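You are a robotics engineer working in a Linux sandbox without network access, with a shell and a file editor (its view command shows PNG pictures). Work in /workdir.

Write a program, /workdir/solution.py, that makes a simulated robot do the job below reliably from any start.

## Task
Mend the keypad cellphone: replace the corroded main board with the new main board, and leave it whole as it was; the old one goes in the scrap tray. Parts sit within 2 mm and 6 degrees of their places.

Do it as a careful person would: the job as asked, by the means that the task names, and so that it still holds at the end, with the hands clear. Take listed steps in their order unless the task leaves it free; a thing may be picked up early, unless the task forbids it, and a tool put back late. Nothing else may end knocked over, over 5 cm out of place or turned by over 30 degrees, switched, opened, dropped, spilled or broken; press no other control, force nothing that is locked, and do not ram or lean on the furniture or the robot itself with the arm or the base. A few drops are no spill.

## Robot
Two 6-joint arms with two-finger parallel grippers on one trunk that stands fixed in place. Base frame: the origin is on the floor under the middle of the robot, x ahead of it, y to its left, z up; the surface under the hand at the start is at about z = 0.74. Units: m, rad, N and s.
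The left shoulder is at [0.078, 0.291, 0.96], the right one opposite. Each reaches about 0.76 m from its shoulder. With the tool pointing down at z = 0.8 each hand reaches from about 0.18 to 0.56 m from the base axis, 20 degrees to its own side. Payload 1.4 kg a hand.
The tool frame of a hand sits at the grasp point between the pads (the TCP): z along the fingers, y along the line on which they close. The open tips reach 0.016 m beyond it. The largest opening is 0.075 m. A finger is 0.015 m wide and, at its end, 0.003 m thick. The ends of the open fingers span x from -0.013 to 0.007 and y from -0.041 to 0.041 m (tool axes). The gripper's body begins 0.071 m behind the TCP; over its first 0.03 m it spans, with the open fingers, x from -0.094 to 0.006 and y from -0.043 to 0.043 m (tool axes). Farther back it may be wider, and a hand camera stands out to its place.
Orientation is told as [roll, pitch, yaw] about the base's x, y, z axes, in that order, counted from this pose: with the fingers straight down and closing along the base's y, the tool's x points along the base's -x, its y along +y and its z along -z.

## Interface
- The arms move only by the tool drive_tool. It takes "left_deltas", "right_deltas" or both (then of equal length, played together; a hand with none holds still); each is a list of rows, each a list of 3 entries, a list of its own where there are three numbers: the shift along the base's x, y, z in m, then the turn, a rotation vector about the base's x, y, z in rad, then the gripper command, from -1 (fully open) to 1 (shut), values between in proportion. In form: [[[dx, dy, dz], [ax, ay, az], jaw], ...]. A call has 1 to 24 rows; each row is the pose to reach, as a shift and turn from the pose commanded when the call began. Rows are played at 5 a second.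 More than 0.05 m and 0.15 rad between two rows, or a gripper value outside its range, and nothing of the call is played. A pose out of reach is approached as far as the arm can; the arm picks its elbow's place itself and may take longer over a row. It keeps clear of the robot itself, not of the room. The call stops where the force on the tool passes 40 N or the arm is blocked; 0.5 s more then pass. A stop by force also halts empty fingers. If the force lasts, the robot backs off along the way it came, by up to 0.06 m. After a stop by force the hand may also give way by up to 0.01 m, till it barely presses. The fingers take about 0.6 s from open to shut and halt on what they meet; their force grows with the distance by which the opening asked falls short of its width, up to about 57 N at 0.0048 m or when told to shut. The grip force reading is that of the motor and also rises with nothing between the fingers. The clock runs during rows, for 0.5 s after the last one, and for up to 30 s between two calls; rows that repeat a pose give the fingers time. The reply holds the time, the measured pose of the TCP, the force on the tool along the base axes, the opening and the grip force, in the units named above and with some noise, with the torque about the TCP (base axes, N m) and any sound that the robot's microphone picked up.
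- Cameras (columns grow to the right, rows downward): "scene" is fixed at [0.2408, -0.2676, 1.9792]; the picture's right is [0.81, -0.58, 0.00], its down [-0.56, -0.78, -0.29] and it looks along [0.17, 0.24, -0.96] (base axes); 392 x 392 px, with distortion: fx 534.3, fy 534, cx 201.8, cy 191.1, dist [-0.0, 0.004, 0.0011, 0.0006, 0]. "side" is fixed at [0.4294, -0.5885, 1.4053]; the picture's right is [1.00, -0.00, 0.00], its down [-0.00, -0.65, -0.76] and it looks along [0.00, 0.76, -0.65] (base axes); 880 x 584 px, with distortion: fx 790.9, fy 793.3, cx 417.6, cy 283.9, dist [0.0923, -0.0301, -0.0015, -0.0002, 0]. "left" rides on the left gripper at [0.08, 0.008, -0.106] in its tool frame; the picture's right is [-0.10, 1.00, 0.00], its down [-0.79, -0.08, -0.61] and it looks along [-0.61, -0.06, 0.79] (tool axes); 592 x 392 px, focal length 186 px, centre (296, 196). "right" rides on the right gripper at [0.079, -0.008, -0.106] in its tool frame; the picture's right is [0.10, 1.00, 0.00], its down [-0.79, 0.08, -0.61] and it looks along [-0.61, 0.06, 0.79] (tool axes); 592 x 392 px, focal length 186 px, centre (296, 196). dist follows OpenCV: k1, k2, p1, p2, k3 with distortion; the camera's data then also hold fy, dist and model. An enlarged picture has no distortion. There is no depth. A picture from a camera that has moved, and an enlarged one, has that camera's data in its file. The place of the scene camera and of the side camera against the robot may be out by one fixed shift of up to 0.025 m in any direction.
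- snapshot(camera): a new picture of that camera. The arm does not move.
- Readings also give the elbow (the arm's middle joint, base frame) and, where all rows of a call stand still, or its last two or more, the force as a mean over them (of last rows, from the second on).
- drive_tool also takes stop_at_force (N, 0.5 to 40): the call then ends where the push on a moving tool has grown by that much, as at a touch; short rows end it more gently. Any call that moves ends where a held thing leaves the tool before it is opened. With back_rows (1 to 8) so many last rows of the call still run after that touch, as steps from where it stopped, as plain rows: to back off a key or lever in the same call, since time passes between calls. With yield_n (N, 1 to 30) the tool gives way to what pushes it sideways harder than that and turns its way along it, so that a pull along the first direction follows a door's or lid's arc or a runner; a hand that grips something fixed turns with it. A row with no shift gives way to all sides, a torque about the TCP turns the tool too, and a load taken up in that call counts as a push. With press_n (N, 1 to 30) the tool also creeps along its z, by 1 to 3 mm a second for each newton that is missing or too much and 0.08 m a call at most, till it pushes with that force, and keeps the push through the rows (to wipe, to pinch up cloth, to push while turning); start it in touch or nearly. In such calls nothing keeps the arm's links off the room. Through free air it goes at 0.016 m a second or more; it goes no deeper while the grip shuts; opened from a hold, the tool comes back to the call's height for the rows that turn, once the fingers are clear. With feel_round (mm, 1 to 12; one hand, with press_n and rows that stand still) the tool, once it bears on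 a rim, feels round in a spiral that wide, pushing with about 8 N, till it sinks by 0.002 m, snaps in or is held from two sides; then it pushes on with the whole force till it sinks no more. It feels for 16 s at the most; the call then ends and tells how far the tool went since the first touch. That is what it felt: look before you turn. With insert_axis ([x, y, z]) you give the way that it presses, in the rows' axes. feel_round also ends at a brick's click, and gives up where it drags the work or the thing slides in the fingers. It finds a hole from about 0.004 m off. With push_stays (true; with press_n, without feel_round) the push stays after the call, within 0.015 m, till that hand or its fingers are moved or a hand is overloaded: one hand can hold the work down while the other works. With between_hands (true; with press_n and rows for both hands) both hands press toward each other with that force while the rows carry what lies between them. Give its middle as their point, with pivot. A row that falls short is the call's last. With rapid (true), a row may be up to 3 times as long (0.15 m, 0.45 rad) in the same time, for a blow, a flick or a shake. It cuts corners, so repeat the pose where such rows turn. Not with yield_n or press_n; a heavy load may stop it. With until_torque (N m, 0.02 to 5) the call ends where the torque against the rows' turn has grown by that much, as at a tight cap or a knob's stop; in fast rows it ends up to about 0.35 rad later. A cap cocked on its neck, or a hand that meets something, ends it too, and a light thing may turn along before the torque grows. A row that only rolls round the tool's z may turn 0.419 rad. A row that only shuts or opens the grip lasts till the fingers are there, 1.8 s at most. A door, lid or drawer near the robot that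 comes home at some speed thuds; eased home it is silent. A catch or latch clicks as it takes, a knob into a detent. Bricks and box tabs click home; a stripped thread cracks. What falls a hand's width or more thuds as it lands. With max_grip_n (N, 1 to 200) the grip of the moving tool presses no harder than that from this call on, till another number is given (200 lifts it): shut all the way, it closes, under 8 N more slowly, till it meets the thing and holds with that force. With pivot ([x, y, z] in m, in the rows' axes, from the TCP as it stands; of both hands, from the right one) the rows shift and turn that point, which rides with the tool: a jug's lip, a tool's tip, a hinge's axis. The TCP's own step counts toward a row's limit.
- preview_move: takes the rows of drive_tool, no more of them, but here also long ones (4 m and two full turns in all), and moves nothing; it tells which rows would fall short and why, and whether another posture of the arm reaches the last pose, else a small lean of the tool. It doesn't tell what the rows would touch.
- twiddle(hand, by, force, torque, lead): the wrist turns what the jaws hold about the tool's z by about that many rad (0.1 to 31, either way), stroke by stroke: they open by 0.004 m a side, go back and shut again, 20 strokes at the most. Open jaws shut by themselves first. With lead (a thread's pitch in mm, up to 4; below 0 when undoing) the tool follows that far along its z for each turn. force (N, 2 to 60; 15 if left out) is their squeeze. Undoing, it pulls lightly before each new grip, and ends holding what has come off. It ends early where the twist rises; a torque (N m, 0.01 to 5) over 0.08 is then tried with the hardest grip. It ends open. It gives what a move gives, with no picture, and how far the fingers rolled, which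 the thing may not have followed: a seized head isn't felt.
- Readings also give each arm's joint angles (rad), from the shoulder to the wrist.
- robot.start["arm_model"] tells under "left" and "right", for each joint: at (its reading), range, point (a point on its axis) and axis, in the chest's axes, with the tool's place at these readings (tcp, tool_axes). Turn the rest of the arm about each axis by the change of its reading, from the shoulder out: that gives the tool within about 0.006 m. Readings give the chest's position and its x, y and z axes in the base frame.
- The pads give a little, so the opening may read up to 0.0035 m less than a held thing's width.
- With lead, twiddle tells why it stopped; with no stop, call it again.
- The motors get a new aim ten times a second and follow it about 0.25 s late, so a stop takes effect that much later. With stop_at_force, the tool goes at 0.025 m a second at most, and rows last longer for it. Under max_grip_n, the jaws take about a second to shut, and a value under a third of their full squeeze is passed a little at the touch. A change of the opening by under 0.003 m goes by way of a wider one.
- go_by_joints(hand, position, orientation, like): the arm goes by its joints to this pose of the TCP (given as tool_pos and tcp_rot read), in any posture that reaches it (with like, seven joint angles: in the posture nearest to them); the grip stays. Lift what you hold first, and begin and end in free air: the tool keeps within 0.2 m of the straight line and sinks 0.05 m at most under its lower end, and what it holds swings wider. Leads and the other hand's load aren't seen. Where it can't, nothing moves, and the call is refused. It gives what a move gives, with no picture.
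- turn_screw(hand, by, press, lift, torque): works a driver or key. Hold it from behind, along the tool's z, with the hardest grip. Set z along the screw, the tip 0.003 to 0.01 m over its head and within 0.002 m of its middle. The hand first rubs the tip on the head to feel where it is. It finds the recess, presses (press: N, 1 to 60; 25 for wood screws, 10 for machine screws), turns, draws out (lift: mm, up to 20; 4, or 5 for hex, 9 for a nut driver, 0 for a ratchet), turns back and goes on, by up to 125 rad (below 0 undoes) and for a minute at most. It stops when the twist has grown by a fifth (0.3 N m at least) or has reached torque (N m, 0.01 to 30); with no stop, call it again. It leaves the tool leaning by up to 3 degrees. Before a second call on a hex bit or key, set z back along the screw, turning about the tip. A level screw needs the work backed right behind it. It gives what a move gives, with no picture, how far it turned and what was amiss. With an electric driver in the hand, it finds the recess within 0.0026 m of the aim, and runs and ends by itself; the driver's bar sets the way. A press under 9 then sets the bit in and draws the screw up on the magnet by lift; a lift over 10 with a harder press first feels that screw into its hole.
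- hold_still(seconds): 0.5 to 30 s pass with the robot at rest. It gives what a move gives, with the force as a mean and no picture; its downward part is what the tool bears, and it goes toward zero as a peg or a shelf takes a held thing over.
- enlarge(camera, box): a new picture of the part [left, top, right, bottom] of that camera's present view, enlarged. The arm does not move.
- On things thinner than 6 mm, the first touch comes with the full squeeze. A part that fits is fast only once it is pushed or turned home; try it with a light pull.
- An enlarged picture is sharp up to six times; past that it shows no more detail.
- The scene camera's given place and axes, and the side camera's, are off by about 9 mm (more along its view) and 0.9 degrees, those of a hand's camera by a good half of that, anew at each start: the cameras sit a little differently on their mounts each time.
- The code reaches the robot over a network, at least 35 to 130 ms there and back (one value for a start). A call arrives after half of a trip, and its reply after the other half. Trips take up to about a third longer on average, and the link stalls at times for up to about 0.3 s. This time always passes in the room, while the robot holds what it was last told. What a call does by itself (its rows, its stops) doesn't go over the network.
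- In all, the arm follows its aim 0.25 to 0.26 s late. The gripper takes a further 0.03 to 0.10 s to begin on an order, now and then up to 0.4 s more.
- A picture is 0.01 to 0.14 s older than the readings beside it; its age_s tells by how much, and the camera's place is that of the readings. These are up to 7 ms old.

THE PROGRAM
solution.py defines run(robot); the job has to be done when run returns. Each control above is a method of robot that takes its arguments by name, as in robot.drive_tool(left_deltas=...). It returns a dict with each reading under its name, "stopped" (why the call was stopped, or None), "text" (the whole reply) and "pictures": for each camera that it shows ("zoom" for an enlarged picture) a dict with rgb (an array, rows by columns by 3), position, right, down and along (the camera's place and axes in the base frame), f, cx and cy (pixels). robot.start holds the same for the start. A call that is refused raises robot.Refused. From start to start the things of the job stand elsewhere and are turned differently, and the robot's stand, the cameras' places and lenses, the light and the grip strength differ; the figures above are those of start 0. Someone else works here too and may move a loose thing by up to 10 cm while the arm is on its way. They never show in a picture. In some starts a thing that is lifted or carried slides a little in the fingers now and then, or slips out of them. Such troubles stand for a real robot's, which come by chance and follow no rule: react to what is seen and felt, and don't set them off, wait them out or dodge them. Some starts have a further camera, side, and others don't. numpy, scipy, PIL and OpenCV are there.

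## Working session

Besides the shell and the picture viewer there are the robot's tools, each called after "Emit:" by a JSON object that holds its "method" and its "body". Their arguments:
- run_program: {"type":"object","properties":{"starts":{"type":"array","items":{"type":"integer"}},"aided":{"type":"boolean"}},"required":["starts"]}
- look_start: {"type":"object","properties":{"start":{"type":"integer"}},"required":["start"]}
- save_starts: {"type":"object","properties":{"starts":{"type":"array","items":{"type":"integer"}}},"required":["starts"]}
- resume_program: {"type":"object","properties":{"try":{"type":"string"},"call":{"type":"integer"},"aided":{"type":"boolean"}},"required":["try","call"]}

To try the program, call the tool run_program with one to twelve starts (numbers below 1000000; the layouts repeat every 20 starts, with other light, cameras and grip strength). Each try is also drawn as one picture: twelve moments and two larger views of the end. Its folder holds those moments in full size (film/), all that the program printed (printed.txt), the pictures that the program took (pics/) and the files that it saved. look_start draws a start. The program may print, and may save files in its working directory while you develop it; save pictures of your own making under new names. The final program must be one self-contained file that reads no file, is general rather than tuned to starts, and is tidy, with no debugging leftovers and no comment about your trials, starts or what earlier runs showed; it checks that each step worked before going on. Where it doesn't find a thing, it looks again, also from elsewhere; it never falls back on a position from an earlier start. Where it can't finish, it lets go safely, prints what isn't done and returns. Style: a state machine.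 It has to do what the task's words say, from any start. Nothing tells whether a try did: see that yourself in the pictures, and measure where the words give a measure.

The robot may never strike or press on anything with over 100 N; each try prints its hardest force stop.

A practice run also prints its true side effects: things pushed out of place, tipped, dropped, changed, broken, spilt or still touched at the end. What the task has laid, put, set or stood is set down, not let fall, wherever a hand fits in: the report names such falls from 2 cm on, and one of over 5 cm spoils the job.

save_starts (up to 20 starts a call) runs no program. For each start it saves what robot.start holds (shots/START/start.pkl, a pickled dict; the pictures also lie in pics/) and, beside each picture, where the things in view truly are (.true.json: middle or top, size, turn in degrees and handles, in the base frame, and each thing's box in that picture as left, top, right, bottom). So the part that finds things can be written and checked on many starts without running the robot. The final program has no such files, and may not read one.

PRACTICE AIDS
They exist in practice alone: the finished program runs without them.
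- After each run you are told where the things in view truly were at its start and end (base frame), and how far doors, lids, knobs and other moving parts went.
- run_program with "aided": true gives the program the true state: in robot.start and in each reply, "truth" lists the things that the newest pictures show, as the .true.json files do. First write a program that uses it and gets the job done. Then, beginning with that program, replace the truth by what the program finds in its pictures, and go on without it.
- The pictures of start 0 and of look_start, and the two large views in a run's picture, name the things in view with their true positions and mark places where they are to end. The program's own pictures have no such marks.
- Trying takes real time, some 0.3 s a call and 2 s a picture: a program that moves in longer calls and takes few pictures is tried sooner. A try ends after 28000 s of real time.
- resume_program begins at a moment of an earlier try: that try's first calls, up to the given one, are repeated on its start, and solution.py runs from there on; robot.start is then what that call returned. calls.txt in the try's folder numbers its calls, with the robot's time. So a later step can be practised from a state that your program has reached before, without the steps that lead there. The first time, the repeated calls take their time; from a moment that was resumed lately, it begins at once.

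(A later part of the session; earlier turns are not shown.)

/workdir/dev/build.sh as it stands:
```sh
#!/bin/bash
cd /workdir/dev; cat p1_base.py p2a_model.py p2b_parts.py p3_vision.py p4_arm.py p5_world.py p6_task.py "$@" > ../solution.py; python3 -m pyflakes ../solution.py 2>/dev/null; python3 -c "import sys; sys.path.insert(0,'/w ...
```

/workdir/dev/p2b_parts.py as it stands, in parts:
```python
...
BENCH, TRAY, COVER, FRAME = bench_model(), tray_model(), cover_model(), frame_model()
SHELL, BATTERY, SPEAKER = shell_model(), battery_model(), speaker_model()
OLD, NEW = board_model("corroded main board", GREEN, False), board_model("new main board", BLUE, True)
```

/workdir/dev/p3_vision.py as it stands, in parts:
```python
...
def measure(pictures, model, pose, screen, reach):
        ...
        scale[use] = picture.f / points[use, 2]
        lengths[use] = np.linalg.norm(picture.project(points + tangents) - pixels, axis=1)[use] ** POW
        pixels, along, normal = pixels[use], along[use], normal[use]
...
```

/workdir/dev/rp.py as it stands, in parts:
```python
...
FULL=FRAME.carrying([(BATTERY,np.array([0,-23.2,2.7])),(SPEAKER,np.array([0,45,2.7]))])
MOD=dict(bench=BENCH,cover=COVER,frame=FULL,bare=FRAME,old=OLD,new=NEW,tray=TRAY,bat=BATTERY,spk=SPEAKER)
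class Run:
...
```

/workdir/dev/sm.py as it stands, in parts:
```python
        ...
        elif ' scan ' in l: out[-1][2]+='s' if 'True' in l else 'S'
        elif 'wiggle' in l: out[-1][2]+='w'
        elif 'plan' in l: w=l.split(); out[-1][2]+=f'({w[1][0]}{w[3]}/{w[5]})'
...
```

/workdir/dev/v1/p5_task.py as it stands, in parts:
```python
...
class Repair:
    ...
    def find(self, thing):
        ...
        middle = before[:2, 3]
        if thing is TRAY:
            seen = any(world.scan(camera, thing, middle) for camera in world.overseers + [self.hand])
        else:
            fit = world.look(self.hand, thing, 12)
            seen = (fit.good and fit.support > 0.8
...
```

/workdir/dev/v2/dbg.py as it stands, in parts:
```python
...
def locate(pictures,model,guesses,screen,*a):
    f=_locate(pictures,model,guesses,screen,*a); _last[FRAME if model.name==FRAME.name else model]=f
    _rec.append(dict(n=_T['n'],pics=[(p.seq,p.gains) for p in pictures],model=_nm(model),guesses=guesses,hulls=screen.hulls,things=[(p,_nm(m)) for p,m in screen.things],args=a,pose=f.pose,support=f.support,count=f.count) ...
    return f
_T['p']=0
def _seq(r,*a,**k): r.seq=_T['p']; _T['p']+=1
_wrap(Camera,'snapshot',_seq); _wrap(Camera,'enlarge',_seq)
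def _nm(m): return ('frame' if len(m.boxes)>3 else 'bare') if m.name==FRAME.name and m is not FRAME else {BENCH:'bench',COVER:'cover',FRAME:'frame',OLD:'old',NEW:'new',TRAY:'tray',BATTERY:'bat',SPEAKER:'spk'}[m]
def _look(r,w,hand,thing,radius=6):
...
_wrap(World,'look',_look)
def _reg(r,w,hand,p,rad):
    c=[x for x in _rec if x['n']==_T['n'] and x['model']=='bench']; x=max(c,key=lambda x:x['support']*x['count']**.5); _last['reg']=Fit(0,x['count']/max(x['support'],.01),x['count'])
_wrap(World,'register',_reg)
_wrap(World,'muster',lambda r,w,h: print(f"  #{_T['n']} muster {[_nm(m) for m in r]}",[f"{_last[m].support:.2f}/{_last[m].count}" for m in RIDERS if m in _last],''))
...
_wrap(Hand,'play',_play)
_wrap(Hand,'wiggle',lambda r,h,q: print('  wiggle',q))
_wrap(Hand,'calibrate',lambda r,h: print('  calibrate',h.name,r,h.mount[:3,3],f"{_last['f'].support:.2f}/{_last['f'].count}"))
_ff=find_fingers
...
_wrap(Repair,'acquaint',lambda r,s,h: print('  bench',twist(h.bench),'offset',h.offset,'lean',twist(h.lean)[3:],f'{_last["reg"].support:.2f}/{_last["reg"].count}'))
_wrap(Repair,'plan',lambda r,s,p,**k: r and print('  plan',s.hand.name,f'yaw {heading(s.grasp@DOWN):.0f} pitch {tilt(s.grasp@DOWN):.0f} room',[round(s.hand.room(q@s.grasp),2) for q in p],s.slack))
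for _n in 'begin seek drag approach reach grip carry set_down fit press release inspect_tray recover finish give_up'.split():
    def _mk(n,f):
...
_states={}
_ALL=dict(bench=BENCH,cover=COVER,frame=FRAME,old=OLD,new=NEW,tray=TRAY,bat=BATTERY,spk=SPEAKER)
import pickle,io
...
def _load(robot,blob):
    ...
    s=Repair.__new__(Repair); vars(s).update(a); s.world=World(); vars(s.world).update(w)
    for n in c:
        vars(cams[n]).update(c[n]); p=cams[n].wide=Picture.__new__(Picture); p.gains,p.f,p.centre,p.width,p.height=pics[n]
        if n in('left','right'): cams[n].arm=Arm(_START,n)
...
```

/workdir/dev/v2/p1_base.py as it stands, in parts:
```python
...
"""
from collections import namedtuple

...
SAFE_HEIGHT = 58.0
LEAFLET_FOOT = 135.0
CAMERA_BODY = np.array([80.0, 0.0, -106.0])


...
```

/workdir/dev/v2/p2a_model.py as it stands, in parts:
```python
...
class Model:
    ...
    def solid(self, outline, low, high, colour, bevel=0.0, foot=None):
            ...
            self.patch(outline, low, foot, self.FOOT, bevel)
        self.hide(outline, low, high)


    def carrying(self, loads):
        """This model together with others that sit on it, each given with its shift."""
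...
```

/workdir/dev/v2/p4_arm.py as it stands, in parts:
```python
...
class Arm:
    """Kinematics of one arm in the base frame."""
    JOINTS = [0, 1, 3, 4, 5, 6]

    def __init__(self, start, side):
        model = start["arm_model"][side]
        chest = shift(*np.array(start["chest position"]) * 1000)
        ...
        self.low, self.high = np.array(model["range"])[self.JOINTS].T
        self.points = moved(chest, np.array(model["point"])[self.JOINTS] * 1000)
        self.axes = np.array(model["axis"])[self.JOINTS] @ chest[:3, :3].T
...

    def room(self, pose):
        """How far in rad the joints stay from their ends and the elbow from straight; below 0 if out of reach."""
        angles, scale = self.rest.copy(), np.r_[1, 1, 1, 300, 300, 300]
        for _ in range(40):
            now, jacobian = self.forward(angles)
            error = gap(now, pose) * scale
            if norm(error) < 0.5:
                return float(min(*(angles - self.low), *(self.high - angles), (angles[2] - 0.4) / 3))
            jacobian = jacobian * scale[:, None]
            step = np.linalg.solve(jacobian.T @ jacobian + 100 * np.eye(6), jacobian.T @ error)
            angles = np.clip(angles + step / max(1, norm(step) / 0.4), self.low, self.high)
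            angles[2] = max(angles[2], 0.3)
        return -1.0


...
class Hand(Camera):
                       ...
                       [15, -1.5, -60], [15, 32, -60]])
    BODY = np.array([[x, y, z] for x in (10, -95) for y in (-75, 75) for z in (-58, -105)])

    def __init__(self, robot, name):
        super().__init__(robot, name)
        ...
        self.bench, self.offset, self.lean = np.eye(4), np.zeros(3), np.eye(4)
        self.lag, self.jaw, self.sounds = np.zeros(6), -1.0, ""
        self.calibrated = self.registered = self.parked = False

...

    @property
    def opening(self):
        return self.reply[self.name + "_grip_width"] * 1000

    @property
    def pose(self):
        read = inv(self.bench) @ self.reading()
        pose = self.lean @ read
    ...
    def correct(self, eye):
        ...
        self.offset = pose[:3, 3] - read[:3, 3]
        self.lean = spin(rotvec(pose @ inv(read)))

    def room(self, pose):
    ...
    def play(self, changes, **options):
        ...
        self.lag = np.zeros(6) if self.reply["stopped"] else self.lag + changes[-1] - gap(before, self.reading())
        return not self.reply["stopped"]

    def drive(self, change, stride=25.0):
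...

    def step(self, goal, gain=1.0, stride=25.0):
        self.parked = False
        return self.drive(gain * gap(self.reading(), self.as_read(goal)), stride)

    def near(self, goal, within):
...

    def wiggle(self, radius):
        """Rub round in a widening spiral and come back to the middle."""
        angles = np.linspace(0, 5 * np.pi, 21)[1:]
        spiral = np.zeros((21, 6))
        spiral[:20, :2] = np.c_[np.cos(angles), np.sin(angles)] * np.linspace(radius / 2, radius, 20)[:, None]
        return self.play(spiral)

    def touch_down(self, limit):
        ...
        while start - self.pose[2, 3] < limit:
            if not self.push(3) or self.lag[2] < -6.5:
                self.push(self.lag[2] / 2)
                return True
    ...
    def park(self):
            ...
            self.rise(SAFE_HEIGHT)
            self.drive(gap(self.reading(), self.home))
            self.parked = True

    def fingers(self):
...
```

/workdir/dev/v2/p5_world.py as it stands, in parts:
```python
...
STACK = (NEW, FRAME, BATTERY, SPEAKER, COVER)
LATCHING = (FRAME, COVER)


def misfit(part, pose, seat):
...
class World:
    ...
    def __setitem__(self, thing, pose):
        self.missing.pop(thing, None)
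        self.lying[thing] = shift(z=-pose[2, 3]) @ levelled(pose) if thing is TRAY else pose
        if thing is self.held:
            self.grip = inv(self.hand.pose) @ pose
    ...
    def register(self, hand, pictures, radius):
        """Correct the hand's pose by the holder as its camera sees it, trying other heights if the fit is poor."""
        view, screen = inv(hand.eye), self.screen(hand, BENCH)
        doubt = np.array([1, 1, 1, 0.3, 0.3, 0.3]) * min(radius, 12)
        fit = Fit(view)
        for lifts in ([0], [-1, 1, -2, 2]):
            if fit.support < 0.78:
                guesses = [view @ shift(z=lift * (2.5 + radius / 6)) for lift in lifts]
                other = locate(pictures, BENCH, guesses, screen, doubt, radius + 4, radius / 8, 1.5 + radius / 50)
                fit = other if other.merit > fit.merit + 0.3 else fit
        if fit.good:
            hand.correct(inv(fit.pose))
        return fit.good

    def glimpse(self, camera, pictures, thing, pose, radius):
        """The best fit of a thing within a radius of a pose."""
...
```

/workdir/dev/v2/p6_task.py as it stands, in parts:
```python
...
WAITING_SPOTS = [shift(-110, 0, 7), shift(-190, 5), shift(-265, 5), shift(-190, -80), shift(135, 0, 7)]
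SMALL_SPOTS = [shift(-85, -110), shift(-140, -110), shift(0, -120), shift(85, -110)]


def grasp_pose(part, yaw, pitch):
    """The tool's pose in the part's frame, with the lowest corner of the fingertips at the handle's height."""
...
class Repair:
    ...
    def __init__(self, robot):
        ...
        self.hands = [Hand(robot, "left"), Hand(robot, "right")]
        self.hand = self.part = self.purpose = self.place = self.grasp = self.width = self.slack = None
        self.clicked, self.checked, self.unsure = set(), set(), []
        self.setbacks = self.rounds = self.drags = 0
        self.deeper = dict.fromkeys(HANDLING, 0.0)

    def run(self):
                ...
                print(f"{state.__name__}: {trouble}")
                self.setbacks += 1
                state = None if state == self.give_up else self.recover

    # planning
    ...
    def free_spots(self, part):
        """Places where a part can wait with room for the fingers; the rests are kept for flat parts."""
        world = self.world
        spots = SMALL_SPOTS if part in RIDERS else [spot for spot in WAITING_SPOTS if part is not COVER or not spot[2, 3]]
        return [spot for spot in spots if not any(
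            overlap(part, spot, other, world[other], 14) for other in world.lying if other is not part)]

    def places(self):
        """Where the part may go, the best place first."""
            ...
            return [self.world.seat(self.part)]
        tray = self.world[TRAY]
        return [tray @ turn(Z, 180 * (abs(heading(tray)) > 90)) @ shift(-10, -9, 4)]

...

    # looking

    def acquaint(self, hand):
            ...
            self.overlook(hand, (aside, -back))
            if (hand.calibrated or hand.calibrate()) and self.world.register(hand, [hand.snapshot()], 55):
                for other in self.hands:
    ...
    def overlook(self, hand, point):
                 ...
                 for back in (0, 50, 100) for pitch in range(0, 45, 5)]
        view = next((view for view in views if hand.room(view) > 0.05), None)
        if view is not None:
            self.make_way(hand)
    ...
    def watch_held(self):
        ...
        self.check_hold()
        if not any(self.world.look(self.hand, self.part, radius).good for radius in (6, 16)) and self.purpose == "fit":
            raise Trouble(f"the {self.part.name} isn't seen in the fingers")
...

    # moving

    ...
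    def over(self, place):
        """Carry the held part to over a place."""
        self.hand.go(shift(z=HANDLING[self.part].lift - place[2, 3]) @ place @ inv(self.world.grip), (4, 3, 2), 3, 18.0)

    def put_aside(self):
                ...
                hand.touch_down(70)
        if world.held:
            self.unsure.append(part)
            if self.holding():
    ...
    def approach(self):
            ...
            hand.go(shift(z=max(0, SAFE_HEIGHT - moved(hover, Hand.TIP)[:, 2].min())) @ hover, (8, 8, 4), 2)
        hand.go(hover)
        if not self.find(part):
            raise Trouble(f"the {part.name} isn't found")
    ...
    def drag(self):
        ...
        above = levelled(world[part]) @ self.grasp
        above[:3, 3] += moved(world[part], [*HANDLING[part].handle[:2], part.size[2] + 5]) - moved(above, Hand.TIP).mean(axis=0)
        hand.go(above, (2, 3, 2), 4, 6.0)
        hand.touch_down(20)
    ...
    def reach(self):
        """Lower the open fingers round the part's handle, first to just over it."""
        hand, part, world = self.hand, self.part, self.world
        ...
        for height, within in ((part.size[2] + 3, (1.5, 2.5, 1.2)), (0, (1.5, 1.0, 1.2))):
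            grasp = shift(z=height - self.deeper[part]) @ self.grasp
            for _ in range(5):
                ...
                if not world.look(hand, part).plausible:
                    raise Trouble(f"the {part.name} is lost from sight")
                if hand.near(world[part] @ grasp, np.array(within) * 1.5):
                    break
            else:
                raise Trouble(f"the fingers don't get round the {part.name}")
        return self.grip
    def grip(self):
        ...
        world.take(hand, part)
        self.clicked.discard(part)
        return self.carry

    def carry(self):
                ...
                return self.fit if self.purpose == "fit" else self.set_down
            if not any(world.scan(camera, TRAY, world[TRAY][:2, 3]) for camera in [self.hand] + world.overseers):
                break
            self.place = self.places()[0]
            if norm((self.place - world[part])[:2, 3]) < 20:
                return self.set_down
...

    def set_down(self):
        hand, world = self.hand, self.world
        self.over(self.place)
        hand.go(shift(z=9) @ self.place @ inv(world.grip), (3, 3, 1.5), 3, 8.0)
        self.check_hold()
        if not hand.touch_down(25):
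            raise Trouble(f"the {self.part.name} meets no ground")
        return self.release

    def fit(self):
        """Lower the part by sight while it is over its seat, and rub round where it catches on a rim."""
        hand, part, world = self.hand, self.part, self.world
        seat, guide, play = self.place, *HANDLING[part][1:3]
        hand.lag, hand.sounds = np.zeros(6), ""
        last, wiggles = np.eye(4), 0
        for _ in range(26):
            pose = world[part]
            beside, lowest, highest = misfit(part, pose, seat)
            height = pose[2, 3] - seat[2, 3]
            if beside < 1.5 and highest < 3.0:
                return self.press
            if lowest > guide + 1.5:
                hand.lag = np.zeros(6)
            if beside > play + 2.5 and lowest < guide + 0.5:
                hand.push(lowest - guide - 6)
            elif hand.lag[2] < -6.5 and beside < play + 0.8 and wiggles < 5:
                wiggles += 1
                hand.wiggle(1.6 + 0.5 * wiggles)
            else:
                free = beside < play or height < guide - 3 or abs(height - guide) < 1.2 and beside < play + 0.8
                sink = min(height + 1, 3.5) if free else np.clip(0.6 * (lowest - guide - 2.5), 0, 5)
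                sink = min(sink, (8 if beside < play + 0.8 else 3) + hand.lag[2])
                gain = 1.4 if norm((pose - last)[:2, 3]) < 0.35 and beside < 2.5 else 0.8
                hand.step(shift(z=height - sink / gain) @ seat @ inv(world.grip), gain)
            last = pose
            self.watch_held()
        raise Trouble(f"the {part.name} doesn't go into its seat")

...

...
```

```bash
cd /workdir/dev; for r in 019_start23 019_start27; do awk '/FIT/{f=1} /RELEASE/{f=0} f' ../runs/$r/log.txt | sed 's/  */ /g; s/look //; s/\[ /[/g' | cut -c1-130; done
```

```text
#164 t=194 FIT new fit
 #166 new b0.86/147 p0.92/156 [0.6 0.1 12.1 0.3 0.1 -0.3] tool [-0.3 19.9 4.4] lag -0 Fz 0.7 
 #168 new b0.88/150 p0.92/156 [-0.3 0.3 10.5 0.5 -0.2 -0.3] tool [-0.3 19.9 4.4] lag -2 Fz -0.2 
 #170 new b0.89/143 p0.93/158 [-0.4 1.8 9.7 0.5 -0.3 0. ] tool [-0.3 19.9 4.4] lag -3 Fz -0.7 
 #172 new b0.91/145 p0.86/146 [-0.4 1.6 9.3 0.3 -0.2 -0. ] tool [-0.3 19.8 4.3] lag -1 Fz 1.4 
 #174 new b0.88/157 p0.84/143 [-1.6 -1.9 6.5 -0.5 0.4 0.2] tool [-0.3 19.8 4.3] lag 2 Fz -0.2 
 #176 new b0.91/159 p0.85/144 [-1.4 -1. 5.2 0. 0.4 0.1] tool [-0.3 19.8 4.3] lag 3 Fz -0.3 
 #178 new b0.88/156 p0.85/145 [-1.2 0.3 5.2 -0.1 0.2 0.1] tool [-0.3 19.8 4.3] lag 0 Fz 0.7 
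 #180 new b0.85/160 p0.88/150 [0.1 -0.5 1.2 -0.3 -0.2 0. ] tool [-0.2 19.8 4.6] lag -0 Fz -0.3 
#180 t=207 PRESS new fit
#220 t=251 FIT frame fit
 #222 frame b0.89/208 p0.87/279 [-0.1 0. 11.7 0. 0.7 0. ] tool [0.1 16.8 4.7] lag 0 Fz -0.3 
 #224 frame b0.90/209 p0.87/280 [1. -0.1 10.1 0. 0.3 0.2] tool [0.1 16.8 4.7] lag -2 Fz 0.9 
 #226 frame b0.87/207 p0.88/284 [0.9 -0.4 8.4 -0. 0.4 0.2] tool [0.1 16.8 4.7] lag 1 Fz -0.8 
 #228 frame b0.86/228 p0.88/283 [-0.3 -0.7 3.7 0.1 -0.1 -0.2] tool [0. 16.8 4.6] lag 6 Fz -2.1 
 #230 frame b0.84/225 p0.89/286 [-0.4 -0.7 3.6 0. -0.3 -0.2] tool [0. 16.8 4.6] lag 3 Fz 0.9 
 #232 frame b0.90/223 p0.88/281 [0.1 0.2 2. 0.1 -0.1 0.1] tool [0. 16.8 4.6] lag 1 Fz -0.7 
#232 t=262 PRESS frame fit
 #233 > left ['heard: snap'] F [-4.6, 2.2, -0.5]
#266 t=299 FIT cover fit
 #268 cover b0.95/221 p0.95/181 [-0.6 -0. 17.4 0.5 0.6 -0. ] tool [-0. 0.9 4.6] lag 0 Fz 0.3 
 #270 cover b0.93/213 p0.96/182 [0.7 -0.7 14.4 0.3 0.1 -0.1] tool [0. 1. 4.5] lag -1 Fz 2.1 
 #272 cover b0.93/202 p0.95/180 [-0.1 -1.8 11.2 -0. 0.3 -0.1] tool [-0. 0.8 4.7] lag -1 Fz 0.0 
 #274 cover b0.93/206 p0.94/179 [-0.4 -0.5 10.3 -0.2 0.2 0. ] tool [0.1 1. 4.5] lag 1 Fz -0.1 
 #276 cover b0.92/199 p0.95/181 [-0.5 0.4 4.7 0. -0.3 0.1] tool [0. 1. 4.6] lag 2 Fz -0.1 
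 #278 cover b0.90/204 p0.94/179 [-0.5 0.6 3.4 -0.2 -0.1 0.1] tool [0. 0.9 4.6] lag 1 Fz 0.8 
 #280 cover b0.91/198 p0.94/179 [-0.2 0.6 1. -0.1 -0. 0.1] tool [-0. 0.9 4.6] lag -0 Fz 1.6 
#280 t=310 PRESS cover fit
 #281 > left ['heard: snap'] F [-3.7, 0.8, 0.3]
#157 t=181 FIT new fit
 #159 new b0.87/117 p0.95/160 [0.1 0.7 18.4 0.2 -0.1 -0.1] tool [-0.2 19.4 4. ] lag -3 Fz -0.5 
 #161 new b0.83/111 p0.92/155 [0.1 0.2 18.4 0.3 -0.2 -0.2] tool [-0.2 19.4 4. ] lag -4 Fz -0.7 
 #163 new b0.85/115 p0.95/161 [0. 2. 16. 0.7 -0.2 -0.2] tool [-0.2 19.4 4. ] lag -1 Fz 1.3 
 #165 new b0.84/121 p0.92/155 [-1. 0.1 10.3 -0.2 0.2 0.2] tool [-0.2 19.4 3.9] lag 1 Fz 0.0 
 #167 new b0.92/131 p0.94/158 [-1. 0.8 8. 0. 0.3 0.2] tool [-0.2 19.4 3.9] lag -1 Fz -0.9 
 #169 new b0.91/134 p0.92/156 [-0. -0.2 4.8 -0.5 -0.2 -0.1] tool [-0.2 19.5 4.2] lag 0 Fz 2.1 
 #171 new b0.83/144 p0.99/167 [0. 0.4 -0.2 -0. -0.3 -0.1] tool [-0.2 19.3 4.2] lag 1 Fz 1.1 
#171 t=192 PRESS new fit
#209 t=233 FIT frame fit
 #211 frame b0.85/165 p0.81/266 [0.9 -0.5 13.5 -0.3 0.2 0.3] tool [-0. 16.6 1.8] lag -1 Fz 0.2 
 #213 frame b0.86/165 p0.80/266 [0.3 -1. 11.4 -0.1 0.5 -0.1] tool [-0.1 16.5 2. ] lag -1 Fz 0.6 
 #215 frame b0.79/177 p0.82/272 [-0.7 -1.5 7.2 -0.3 0.2 -0. ] tool [-0.1 16.6 1.9] lag 4 Fz -0.2 
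 #217 frame b0.80/179 p0.84/277 [-0.6 -1.5 7.2 -0.4 0.2 -0. ] tool [-0.1 16.6 1.9] lag -0 Fz 0.5 
 #219 frame b0.80/179 p0.87/287 [-0.6 -1.5 7.2 -0.4 -0.1 -0. ] tool [-0.1 16.6 1.8] lag -3 Fz 3.7 
 #221 frame b0.78/175 p0.83/274 [-0.2 -1.2 7.3 -0.3 0.2 0. ] tool [-0. 16.7 1.7] lag -6 Fz 2.6 
 #223 frame b0.78/174 p0.84/276 [0. -1. 7.2 -0.3 -0.1 -0.1] tool [-0.1 16.7 1.7] lag -8 Fz 2.9 
 #224 > left ['heard: snap'] F [-1.1, -0.4, 1.0]
 wiggle 2.1
 #225 frame b0.87/174 p0.84/277 [-0. -0.1 0.2 0.3 0.1 -0.2] tool [-0.1 16.5 1.9] lag -1 Fz 1.0 
#225 t=251 PRESS frame fit
#258 t=285 FIT cover fit
 #260 cover b0.88/182 p0.93/182 [0.6 -0.3 20.3 -0.5 0.1 0.2] tool [-0.2 0.9 5.6] lag -2 Fz 0.0 
 #262 cover b0.87/178 p0.93/181 [1.9 0.5 16.8 -0.1 -0.1 0.1] tool [-0.2 0.9 5.6] lag 0 Fz 0.9 
 #264 cover b0.86/172 p0.93/181 [-1.5 -0.7 12.5 -0.1 0.2 0.1] tool [-0.2 0.9 5.7] lag 2 Fz -0.3 
 #266 cover b0.86/170 p0.93/181 [-0.3 -0.3 11.5 -0. 0. 0. ] tool [-0.2 0.9 5.7] lag 0 Fz 1.0 
 #268 cover b0.87/169 p0.93/180 [0.3 -0.1 6.8 -0.1 0.2 0. ] tool [-0.2 0.9 5.6] lag 1 Fz -1.2 
 #270 cover b0.87/175 p0.92/180 [0.7 -0. 4.6 -0.1 -0. -0. ] tool [-0.2 0.9 5.7] lag -0 Fz -0.1 
 #272 cover b0.84/151 p0.93/181 [0.1 -0.5 1.1 0.4 -0.1 -0. ] tool [-0.2 0.8 5.7] lag -0 Fz 1.8 
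#272 t=295 PRESS cover fit
 #273 > left ['heard: snap'] F [-1.9, 1.2, -1.3]
```

```bash
cd /workdir/dev; mkdir -p v3; cp p*.py dbg.py v3/; cat ed.py; cat > e_a.py <<'EOF'
from ed import sub
sub('p3_vision.py',("POW = 1\n\n\n",""),("[use] ** POW","[use]"))
sub('p2a_model.py',("        self.hide(outline, low, high)\n\n\n    def carrying","        self.hide(outline, low, high)\n\n    def carrying"))
sub('p2b_parts.py',("SHELL, BATTERY, SPEAKER = shell_model(), battery_model(), speaker_model()",
"EMPTY_BENCH, BATTERY, SPEAKER = BENCH.carrying([(shell_model(), np.zeros(3))]), battery_model(), speaker_model()"))
sub('p4_arm.py',
('''    JOINTS = [0, 1, 3, 4, 5, 6]
''','''    JOINTS = [0, 1, 3, 4, 5, 6]
    STIFFNESS = np.array([80, 80, 80, 10, 10, 10]) * 1000.0
    ELBOW, STRAIGHT, LEAST_BEND = 2, 0.24, 0.42
'''),
('''    def room(self, pose):
        """How far in rad the joints stay from their ends and the elbow from straight; below 0 if out of reach."""
        angles, scale = self.rest.copy(), np.r_[1, 1, 1, 300, 300, 300]
        for _ in range(40):
            now, jacobian = self.forward(angles)
            error = gap(now, pose) * scale
            if norm(error) < 0.5:
                return float(min(*(angles - self.low), *(self.high - angles), (angles[2] - 0.4) / 3))
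            jacobian = jacobian * scale[:, None]
            step = np.linalg.solve(jacobian.T @ jacobian + 100 * np.eye(6), jacobian.T @ error)
            angles = np.clip(angles + step / max(1, norm(step) / 0.4), self.low, self.high)
            angles[2] = max(angles[2], 0.3)
        return -1.0
''','''    def solve(self, pose):
        """The joint angles that come nearest to a pose with the elbow bent, and by how much they miss it."""
        angles, scale = self.rest.copy(), np.r_[1, 1, 1, 300, 300, 300]
        for _ in range(20):
            now, jacobian = self.forward(angles)
            error = gap(now, pose) * scale
            if norm(error) < 0.5:
                break
            jacobian = jacobian * scale[:, None]
            slope = jacobian.T @ error
            jacobian[:, (angles <= self.low) & (slope < 0) | (angles >= self.high) & (slope > 0)] = 0
            step = np.linalg.solve(jacobian.T @ jacobian + 100 * np.eye(6), jacobian.T @ error)
            angles = np.clip(angles + step / max(1, norm(step) / 0.4), self.low, self.high)
        return angles, norm(error)

    def room(self, pose):
        """How far the joints stay from their ends and the arm from its full stretch; below 0 if out of reach."""
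        angles, miss = self.solve(pose)
        stretch = 3 - 3 * np.cos((angles[self.ELBOW] - self.STRAIGHT) / 2)
        return float(min(*(angles - self.low), *(self.high - angles), stretch)) if miss < 0.5 else -1.0
'''),
('''        self.points = moved(chest,''','''        self.low[self.ELBOW] = self.LEAST_BEND
        self.points = moved(chest,'''),
('''for z in (-58, -105)])
''','''for z in (-58, -105)])
    WRIST = np.c_[oval(130, 130, sides=8), np.full(8, -200)]
'''),
('''        self.lag, self.jaw, self.sounds = np.zeros(6), -1.0, ""
''','''        self.lag, self.jaw, self.sounds, self.roamed = np.zeros(6), -1.0, "", np.inf
'''),
('''    @property
    def pose(self):
''','''    @property
    def angles(self):
        return np.array(self.reply[self.name + "_joint angles"])[Arm.JOINTS]

    @property
    def pose(self):
'''),
('''        self.lean = spin(rotvec(pose @ inv(read)))
''','''        self.lean, self.roamed = spin(rotvec(pose @ inv(read))), 0.0
'''),
('''        return not self.reply["stopped"]
''','''        self.roamed += norm(changes[-1] * [1, 1, 1, 300, 300, 300])
        return not self.reply["stopped"]
'''),
('''    def step(self, goal, gain=1.0, stride=25.0):
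        self.parked = False
        return self.drive(gain * gap(self.reading(), self.as_read(goal)), stride)
''','''    def travel(self, target, gain=1.0, stride=25.0):
        """Move toward a pose as it is read. The arm is never stretched, and a long turn goes the wrist's way round."""
        angles, miss = self.arm.solve(target)
        if miss > 20:
            raise Trouble(f"the {self.name} hand can't reach so far")
        if miss > 0.5:
            target = self.arm.forward(angles)[0]
        if abs(angles[-1] - self.angles[-1]) > 1.6:
            halfway = self.arm.forward((angles + self.angles) / 2)[0]
            halfway[:3, 3] = (target + self.reading())[:3, 3] / 2
            self.drive(gap(self.reading(), halfway), stride)
        return self.drive(gain * gap(self.reading(), target), stride)

    def step(self, goal, gain=1.0, stride=25.0):
        self.parked = False
        return self.travel(self.as_read(goal), gain, stride)
'''),
('''    def wiggle(self, radius):
        """Rub round in a widening spiral and come back to the middle."""
        angles = np.linspace(0, 5 * np.pi, 21)[1:]
        spiral = np.zeros((21, 6))
        spiral[:20, :2] = np.c_[np.cos(angles), np.sin(angles)] * np.linspace(radius / 2, radius, 20)[:, None]
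        return self.play(spiral)
''','''    def bear(self, force=(0, 0, 0), torque=(0, 0, 0)):
        """Strain the soft joints so that the tool bears on what stops it with this force (N) and torque (N mm)."""
        felt = np.r_[self.reply[self.name + "_contact_force"], 1000 * np.array(self.reply[self.name + "_moment"])]
        wrench = np.r_[self.bench[:3, :3] @ force, self.bench[:3, :3] @ torque] + felt
        jacobian = self.arm.forward(self.angles)[1]
        return self.drive(jacobian @ (jacobian.T @ wrench / Arm.STIFFNESS), 4.0)
'''),
("self.lag[2] < -6.5:\n                self.push(self.lag[2] / 2)","self.lag[2] < -8:\n                self.bear(-Z)"),
('''            self.drive(gap(self.reading(), self.home))
            self.parked = True
''','''            if self.angles[Arm.ELBOW] < Arm.STRAIGHT + 0.05 or not self.travel(self.home):
                self.reply = self.robot.go_by_joints(
                    hand=self.name, position=(self.home[:3, 3] / 1000).tolist(), orientation=[0, 0, 0],
                    like=self.robot.start[self.name + "_joint angles"])
            self.parked, self.roamed = True, np.inf
'''))
sub('p5_world.py',
('''        self.lying[thing] = shift(z=-pose[2, 3]) @ levelled(pose) if thing is TRAY else pose
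''','''        if thing is TRAY:
            pose = shift(*pose[:2, 3]) @ turn(Z, (heading(pose) + 90) % 180 - 90)
        self.lying[thing] = pose
'''),
('''        """Correct the hand's pose by the holder as its camera sees it, trying other heights if the fit is poor."""
        view, screen = inv(hand.eye), self.screen(hand, BENCH)
        doubt = np.array([1, 1, 1, 0.3, 0.3, 0.3]) * min(radius, 12)
        fit = Fit(view)
        for lifts in ([0], [-1, 1, -2, 2]):
            if fit.support < 0.78:
                guesses = [view @ shift(z=lift * (2.5 + radius / 6)) for lift in lifts]
                other = locate(pictures, BENCH, guesses, screen, doubt, radius + 4, radius / 8, 1.5 + radius / 50)
                fit = other if other.merit > fit.merit + 0.3 else fit
''','''        """Correct the hand's pose by the holder as its camera sees it. Where the fit is poor it is sought farther
        off and at other heights, but the shorter the way that the hand has gone, the more its readings count."""
        view, screen = inv(hand.eye), self.screen(hand, BENCH)
        filled = any(norm(self[part][:2, 3]) < 45 and self[part][2, 3] < 28 for part in (OLD, NEW, FRAME, COVER))
        model = BENCH if filled else EMPTY_BENCH
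        doubt = np.array([1, 1, 1, 0.3, 0.3, 0.3]) * min(0.8 + 0.03 * hand.roamed, radius, 12)
        lead = 1.2 if hand.roamed < 80 else 0.3
        fit = refine(pictures, model, view, screen, doubt) if hand.roamed < 80 else Fit(view)
        for lifts in ([0], [-1, 1, -2, 2]):
            if fit.support < 0.78:
                guesses = [view @ shift(z=lift * (2.5 + radius / 6)) for lift in lifts]
                other = locate(pictures, model, guesses, screen, doubt, radius + 4, radius / 8, 1.5 + radius / 50)
                fit = other if other.merit > fit.merit + lead else fit
'''),
("        return fit.good\n\n    def glimpse","        return fit\n\n    def glimpse"),
("LATCHING = (FRAME, COVER)\n","LATCHING = (FRAME, COVER)\nBELOW = {FRAME: (NEW,), COVER: (FRAME, *RIDERS)}\n"))
sub('p1_base.py',("LEAFLET_FOOT = 135.0\n","LEAFLET_FOOT = 135.0\nTRUNK_FRONT = 158.0\n"))
EOF
python3 e_a.py; python3 - <<'EOF'
import pickle,numpy as np
s=pickle.load(open('/workdir/runs/019_start25/start.pkl','rb'))
print(s['arm_model']['left']['range'], s['arm_model']['left']['at'])
EOF
```

```text
def sub(f,*pairs):
    s=open('/workdir/dev/'+f).read()
    for a,b in pairs:
        assert s.count(a)==1,(f,a,s.count(a)); s=s.replace(a,b)
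    open('/workdir/dev/'+f,'w').write(s)
[[-2.58309, 3.01942], [-1.53589, 2.05949], [0.0, 0.0], [0.03491, 3.05433], [-1.53589, 1.53589], [0.03491, 3.10669], [-2.05949, 2.05949]] [0.40527, 0.04503, 0.0, 1.64707, 1.45491, 1.57341, 0.4023]
```

```bash
cd /workdir/dev; cat > e_b.py <<'EOF'
from ed import sub
sub('p4_arm.py',
('''            if self.angles[Arm.ELBOW] < Arm.STRAIGHT + 0.05 or not self.travel(self.home):
                self.reply''','''            if self.angles[Arm.ELBOW] > Arm.STRAIGHT + 0.05:
                self.travel(self.home)
            else:
                self.reply'''))
s=open('p6_task.py').read()
def between(a,b): 
    i=s.index(a); return s[i:s.index(b,i)]
sub('p6_task.py',
("SMALL_SPOTS = [shift(-85, -110), shift(-140, -110), shift(0, -120), shift(85, -110)]\n",
 "SMALL_SPOTS = [shift(-85, -110), shift(-140, -110), shift(0, -120), shift(85, -110)]\nTRAY_SPOTS = [shift(-4, -6, 4), shift(-4, -11, 4) @ turn(Z, -14)]\nYAW_COSTS = {90: 0, 0: 3, -90: 30, 180: 30}\n"),
("        self.hand = self.part = self.purpose = self.place = self.grasp = self.width = self.slack = None\n",
 "        self.hand = self.part = self.purpose = self.place = self.grasp = self.yaw = self.width = self.slack = None\n"),
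("        self.setbacks = self.rounds = self.drags = 0\n        self.deeper = dict.fromkeys(HANDLING, 0.0)\n",
 "        self.setbacks = self.rounds = self.drags = self.tries = 0\n        self.deeper, self.failures = Counter(), Counter()\n"),
("                self.setbacks += 1\n","                self.setbacks += 1\n                self.failures[self.part, self.hand, self.yaw] += state in (self.approach, self.reach, self.grip)\n"),
(between("        world = self.world\n        spots = SMALL_SPOTS","    def places"),
'''        world = self.world
        spots = [spot for spot in WAITING_SPOTS if part is not COVER or spot[2, 3] == 0]
        return [spot for spot in (SMALL_SPOTS if part in RIDERS else spots) if not any(
            overlap(part, spot, other, world[other], 14) for other in world.lying if other is not part)]

'''),
(between("        tray = self.world[TRAY]\n","    # looking"),
'''        return [self.world[TRAY] @ spot for spot in TRAY_SPOTS]

    def room(self, hand, tool):
        """The arm's room at a pose of the tool; below 0 where the camera or the gripper would hit something."""
        camera, body = moved(tool, CAMERA_BODY), moved(tool, Hand.BODY)
        clear = (camera[2] - 20 > self.world.top(camera, 25, self.part)
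                 and np.all(body[:, 1] < LEAFLET_FOOT + 0.3 * body[:, 2])
                 and moved(hand.as_read(tool), np.vstack([Hand.BODY, Hand.WRIST]))[:, 0].min() > TRUNK_FRONT)
        return hand.room(tool) if clear else -1.0

    def finger_room(self, tool, width):
        """How much wider than the part the fingers can open at this pose without landing on something else."""
        for slack in (12, 8):
            tips = [moved(tool, [x, side * ((width + slack) / 2 + y), z]) for side in (1, -1)
                    for x, y, z in ((4.7, 0, 16), (-4.7, 0, 15), (4.7, 3, 15), (-4.7, 3, 15), (-14, 5, 3), (5, 5, 3))]
            if all(self.world.top(tip, 0.5, self.part) < tip[2] + 0.5 for tip in tips):
                return slack
        return 0

    def plan(self, places, least=0.025, gripping=True):
        """Choose the hand and grasp that serve the part at all these places with at least so much room. Upright
        fingers are best, but a stretched arm is jerky."""
        part, options = self.part, []
        for yaw, width in HANDLING[part].widths.items():
            slack = self.finger_room(places[0] @ grasp_pose(part, yaw, 0), width) if gripping else 12
            for hand in self.hands if slack else ():
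                cost = YAW_COSTS[yaw] + 2 * (12 - slack) + 8 * self.failures[part, hand, yaw]
                options += [(cost + abs(pitch), hand, yaw, pitch, slack) for pitch in range(-18, 58, 3)]
        lowest = np.inf
        for cost, hand, yaw, pitch, slack in sorted(options, key=lambda option: option[0]):
            room, grasp = np.inf if cost < lowest else -1, grasp_pose(part, yaw, pitch)
            for tool in [shift(z=lift) @ place @ grasp for place in places for lift in (0, 32)]:
                room = min(room, self.room(hand, tool)) if room > least else room
            cost += 26 * max(0, 1 - room / 0.22)
            if room > least and cost < lowest:
                self.hand, self.yaw, self.grasp, self.slack, lowest = hand, yaw, grasp, slack, cost
                self.width = HANDLING[part].widths[yaw]
        return lowest < np.inf

    def plan_move(self):
        """Choose a place and a grasp. A part that lies too far round is first turned part of the way, and one that
        leaves no room for the fingers is first dragged into the open."""
        part, start = self.part, self.world[self.part]
        for least in (0.1, 0.025):
            for self.place in self.places():
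                if self.plan([start, self.place], least):
                    return
        self.purpose = "clear"
        for share in (0, 0.5):
            for spot in self.free_spots(part):
                self.place = spot @ turn(Z, share * heading(start))
                if misfit(part, start, self.place)[0] > 25 and self.plan([start, self.place]):
                    return
        self.purpose = "drag"
        if not self.plan([levelled(start)], gripping=False):
            raise Trouble(f"no hand reaches the {part.name}")

'''),
("self.world.register(hand, [hand.snapshot()], 55):","self.world.register(hand, [hand.snapshot()], 55).good:"),
("        view = next((view for view in views if hand.room(view) > 0.05), None)\n","        view = next((view for view in views if self.room(hand, view) > 0.05), None)\n"),
(between("        if not any(self.world.look(self.hand, self.part, radius)","    # moving"),
'''        seen = any(self.world.look(self.hand, self.part, radius).good for radius in (6, 16))
        if self.purpose == "fit" and not seen:
            raise Trouble(f"the {self.part.name} isn't seen in the fingers")

    def check_below(self):
        """Make sure that what the held part is to cover is still in its seat."""
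        world, hand = self.world, self.hand
        for part in BELOW.get(self.part, ()):
            fit = world.glimpse(hand, [hand.close_up(part.corners(world[part], 10))], part, world[part], 5)
            raised = fit.good and misfit(part, hand.eye @ fit.pose, world[part])[2] > 3
            if raised or fit.seen > 30 and fit.support < 0.35:
                self.doubt_below(f"the {part.name} isn't in its seat")

    def doubt_below(self, reason):
        """Break off, and have what lies under the held part looked at again."""
        self.checked -= set(BELOW.get(self.part, ()))
        raise Trouble(reason)

'''),
(between("        self.hand.go(shift(z=HANDLING[self.part].lift - place","        if world.held:\n"),
'''        above = shift(z=HANDLING[self.part].lift - place[2, 3]) @ place
        self.hand.go(above @ inv(self.world.grip), (4, 3, 2), 3, 18.0)

    def lower(self, place):
        """Set the held part on a place; tells whether it met the ground."""
        self.over(place)
        self.hand.go(shift(z=9) @ place @ inv(self.world.grip), (3, 3, 1.5), 3, 8.0)
        return self.holding() and self.hand.touch_down(25)

    def put_aside(self):
        """Set down what is held and take the hand up."""
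        hand, world, part = self.hand, self.world, self.part
        if self.holding():
            hand.bear()
            hand.rise(hand.tip_height + HANDLING[part].lift + 8 - world[part][2, 3])
            spots = [spot for spot in self.free_spots(part) if self.room(hand, spot @ inv(world.grip)) > 0]
            if not (spots and self.lower(min(spots, key=lambda spot: norm((spot - world[part])[:2, 3])))):
                if self.holding():
                    hand.touch_down(70)
'''),
('''        hand.go(hover)
        if not self.find(part):''','''        if not hand.go(hover) and not hand.near(hover, (25, 25, 10)):
            raise Trouble(f"the {hand.name} hand doesn't get over the {part.name}")
        if not self.find(part):'''),
('''        above[:3, 3] += moved(world[part], [*HANDLING[part].handle[:2], part.size[2] + 5]) - moved(above, Hand.TIP).mean(axis=0)
''','''        point = moved(world[part], [*HANDLING[part].handle[:2], part.size[2] + 5])
        above[:3, 3] += point - moved(above, Hand.TIP).mean(axis=0)
'''),
(between('        """Lower the open fingers round',"            grasp = shift(z=height"),
'''        """Lower the open fingers round the part's handle, in stages."""
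        hand, part, world = self.hand, self.part, self.world
        hand.set_jaw(self.width + self.slack)
        start = world[part]
        for height, within in ((part.size[2] + 3, (1.5, 2.5, 1.2)), (3.5, (1.5, 2, 1.2)), (0, (1.5, 1.0, 1.2))):
'''),
('''                    raise Trouble(f"the {part.name} is lost from sight")
''','''                    raise Trouble(f"the {part.name} is lost from sight")
                if max(map(abs, misfit(part, world[part], start))) > 6:
                    world[part] = start
                    raise Trouble(f"the {part.name} has moved under the fingers")
'''),
("        self.clicked.discard(part)\n        return self.carry","        self.clicked.discard(part)\n        self.tries = 0\n        return self.carry"),
('''            if not any(world.scan(camera, TRAY, world[TRAY][:2, 3]) for camera in [self.hand] + world.overseers):
                break
            self.place = self.places()[0]
''','''            spot = inv(world[TRAY]) @ self.place
            if not any(world.scan(camera, TRAY, world[TRAY][:2, 3]) for camera in [self.hand] + world.overseers):
                break
            self.place = world[TRAY] @ spot
'''),
(between("    def set_down(self):","    def press(self):"),
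'''    def set_down(self):
        if not self.lower(self.place):
            self.check_hold()
            raise Trouble(f"the {self.part.name} meets no ground")
        return self.release

    def fit(self):
        """Lower the part by sight until it meets the part below."""
        hand, part, world = self.hand, self.part, self.world
        guide, play = HANDLING[part].guide, HANDLING[part].play
        hand.lag, hand.sounds = np.zeros(6), ""
        self.tries += 1
        for _ in range(20):
            beside, lowest, _ = misfit(part, world[part], self.place)
            if lowest < guide + 0.5:
                return self.settle
            if hand.lag[2] < -14:
                self.doubt_below(f"the {part.name} meets something above its seat")
            sink = np.clip(0.4 * (lowest - guide), 1.8, 4) if beside < play + 1.5 or lowest > guide + 6 else 0
            height = world[part][2, 3] - self.place[2, 3]
            hand.step(shift(z=height - sink / 0.7) @ self.place @ inv(world.grip), 0.7)
            self.watch_held()
        raise Trouble(f"the {part.name} doesn't get over its seat")

    def settle(self):
        """Push lightly on the part; where it rests on a rim, pull it toward its seat ever harder until it slides."""
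        hand, part, world = self.hand, self.part, self.world
        pull, torque, last = 0.0, np.zeros(3), world[part]
        for _ in range(22):
            beside, _, highest = misfit(part, world[part], self.place)
            if beside < 1.5 and highest < 3.0:
                return self.press
            if beside > 4.5:
                break
            hold = np.array(HANDLING[part].handle)
            way = (moved(self.place, hold) - moved(world[part], hold))[:2]
            motion, last = (world[part] - last)[:3, 3], world[part]
            if motion[2] < -0.8:
                pull, torque = 0.0, np.zeros(3)
            elif norm(motion[:2]) < 0.3:
                pull = min(pull + 0.8, 7)
            torque = np.clip(torque + 6000 * gap(world[part], self.place)[3:], -250, 250)
            hand.bear(np.r_[pull * way / (norm(way) + 1e-6), -2.5 - 0.25 * pull], torque)
            self.watch_held()
        hand.bear(-Z)
        if part not in LATCHING and beside < 4.5:
            return self.release
        if self.tries < 4:
            return self.carry
        self.doubt_below(f"the {part.name} doesn't go into its seat")

'''),
('''        hand, part = self.hand, self.part
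        for depth in''','''        hand, part = self.hand, self.part
        hand.bear(-Z)
        for depth in'''),
('''        self.world[part] = self.place
        return self.release''','''        hand.bear(-Z)
        self.world[part] = self.place
        return self.release'''),
('''        self.put_aside()
        self.unsure = list''','''        self.put_aside()
        if self.hand.angles[Arm.ELBOW] < Arm.STRAIGHT + 0.05:
            self.hand.park()
        self.unsure = list'''),
('''        print("Not done:", ", ".join(f"{part.name} not in place" for part in (OLD, *STACK) if part not in self.checked))
''','''        print("Not in place:", ", ".join(part.name for part in (OLD, *STACK) if part not in self.checked))
'''))
sub('p1_base.py',("from collections import namedtuple","from collections import Counter, namedtuple"))
sub('dbg.py',
("{BENCH:'bench',","{BENCH:'bench',EMPTY_BENCH:'empty',"),
(open('dbg.py').read().split('def _reg')[1].split("_wrap(World,'register'")[0],'''(r,w,hand,p,rad):
    _last['reg']=r
'''),
("_wrap(Hand,'wiggle',lambda r,h,q: print('  wiggle',q))\n","_wrap(Hand,'bear',lambda r,h,f=0,t=0: print('  bear',np.round(f,1),np.round(t),'felt',h.bench[:3,:3].T@h.reply[h.name+'_contact_force'],np.round(h.bench[:3,:3].T@h.reply[h.name+'_moment']*1000)))\n"),
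("lambda r,s,p,**k: r and","lambda r,s,p,*a,**k: r and"),
("set_down fit press","set_down fit settle press"),
("_ALL=dict(bench=BENCH,","_ALL=dict(bench=BENCH,empty=EMPTY_BENCH,"),
("    for n in c:\n","    for k,v in dict(tries=0,failures=Counter(),yaw=90).items(): vars(s).setdefault(k,v)\n    for n in c:\n        cams[n].roamed=0\n"),
("    _rec.append(dict(n=_T['n'],pics","    _rec.append(dict(n=_T['n'],pics"),
("_T['p']=0\n","""_register=World.register
def _reg2(w,hand,pictures,radius):
    view,screen,ro=inv(hand.eye),w.screen(hand,BENCH),hand.roamed
    f=_register(w,hand,pictures,radius)
    _rec.append(dict(n=_T['n'],pics=[(p.seq,p.gains) for p in pictures],model='reg',guesses=[view],hulls=screen.hulls,things=[(p,_nm(m)) for p,m in screen.things],args=(ro,radius),pose=f.pose,support=f.support,count=f.count))
    return f
World.register=_reg2
_T['p']=0
"""))
sub('rp.py',("MOD=dict(bench=BENCH,","MOD=dict(bench=BENCH,empty=EMPTY_BENCH,reg=BENCH,"))
sub('sm.py',("elif 'wiggle' in l: out[-1][2]+='w'","elif ' bear ' in l: pass"))
EOF
python3 e_b.py && ./build.sh dbg.py; head -30 vt.py; ls ../shots | head -30; ls y*.py; cat y7.py | head -40
```

```text
import json,glob,os,sys
for f in ['p1_base','p2a_model','p2b_parts','p3_vision','p4_arm']: exec(open(f'/workdir/dev/{f}.py').read())
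np.set_printoptions(precision=2,suppress=True,linewidth=200)
def shot(f):
    p=json.load(open(f+'.json')); p['rgb']=cv2.imread(f+'.png')[:,:,::-1].copy(); return p
def rd(run): return glob.glob(f'/workdir/runs/{run:03d}_*' if isinstance(run,int) else f'/workdir/runs/{run}')[0]
def rp(run,n): return glob.glob(rd(run)+f'/pics/{n:03d}_*.png')[0][:-4]
def pic(run,n,g=None): return Picture(shot(rp(run,n)),g)
def draw(p,items,screen=None,k=2):
    im=cv2.resize(np.clip(p.rgb,0,255).astype(np.uint8)[:,:,::-1],None,fx=k,fy=k,interpolation=cv2.INTER_CUBIC).copy()
    for model,pose in items:
        sc=screen or Screen()
        sc=Screen(sc.hulls,[t for t in sc.things if t[1] is not model])
        idx,pts,t,a=outline_of(model,pose,sc)
        i2,nr,noise,_=measure([p],model,pose,sc,0.8)
        ok=set(i2[np.abs(misses(model,pose,i2,nr)[1])<1.5*noise]) if len(i2) else set()
        for i,q in zip(idx,p.project(pts)):
            if abs(q).max()<5000: cv2.circle(im,tuple(int(v) for v in np.round(((q+.5)*k-.5)*16)),20,(0,255,0) if i in ok else (255,0,255),-1,cv2.LINE_AA,4)
    return im
def rect(p,pose,z,x0,x1,y0,y1,k=6,grid=10):
    xs,ys=np.meshgrid(np.arange(x0,x1,1/k),np.arange(y1,y0,-1/k))
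    px=p.project(moved(pose,np.stack([xs,ys,0*xs+z],-1)))
    im=np.clip(p.sample(px),0,255).astype(np.uint8)[:,:,::-1].copy()
    ov=im.copy()
    for x in range(int(np.ceil(x0/grid)*grid),int(x1),grid):
        cv2.line(ov,(int((x-x0)*k),0),(int((x-x0)*k),im.shape[0]),(0,255,255),1); cv2.putText(im,str(x),(int((x-x0)*k)+2,12),0,.4,(0,255,255));cv2.putText(ov,str(x),(int((x-x0)*k)+2,12),0,.4,(0,255,255))
    for y in range(int(np.ceil(y0/grid)*grid),int(y1),grid):
        cv2.line(ov,(0,int((y1-y)*k)),(im.shape[1],int((y1-y)*k)),(0,255,255),1); cv2.putText(im,str(y),(2,int((y1-y)*k)-2),0,.4,(0,255,255));cv2.putText(ov,str(y),(2,int((y1-y)*k)-2),0,.4,(0,255,255))
    return cv2.addWeighted(im,.65,ov,.35,0)
def save(ims,cols=None,f='/workdir/pics/m.png'):
0
1
10
11
12
13
14
15
16
17
18
19
2
3
4
5
6
7
8
9
y1.py
y10.py
y2.py
y3.py
y4.py
y5.py
y6.py
y7.py
y8.py
y9.py
import pickle
exec(open('/workdir/dev/lib.py').read())
S=pickle.load(open('/workdir/runs/019_start26/start.pkl','rb'))
A={s:Arm(S,s) for s in('left','right')}
def elbow(a,pose):
    q=a.rest.copy(); scale=np.r_[1,1,1,300,300,300]
    for _ in range(60):
        now,J=a.forward(q); e=gap(now,pose)*scale
        if norm(e)<.5: return q
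        J=J*scale[:,None]; st=np.linalg.solve(J.T@J+100*np.eye(6),J.T@e); q=np.clip(q+st/max(1,norm(st)/.4),a.low,a.high); q[2]=max(q[2],.3)
for c in [(432,80),(503,151),(361,151),(503,80),(467,186),(467,115),(467,45),(397,115)]:
    B=shift(*c,748)@turn(Z,-45); out=[]
    for nm,h,yaw,p in [('Lph','left',90,(0,16,40)),('Lph0','left',90,(0,0,40)),('Rph','right',90,(0,18,38)),('Rnew','right',90,(135,18,22)),('Lnew0','left',0,(135,18,22)),('Lnew90','left',90,(135,18,22)),('Rtray','right',90,(245,9,19))]:
        r=[]
        for lim in (.67,.87,1.0,1.15):
            r.append(next((pt for pt in range(-9,70,3) if (q:=elbow(A[h],B@shift(*p)@turn(Z,yaw)@turn(Y,-pt)@DOWN)) is not None and q[2]>lim and min(*(q-A[h].low),*(A[h].high-q))>.05),'-'))
        out.append(nm+' '+'/'.join(map(str,r)))
    print(c,' | '.join(out))
```

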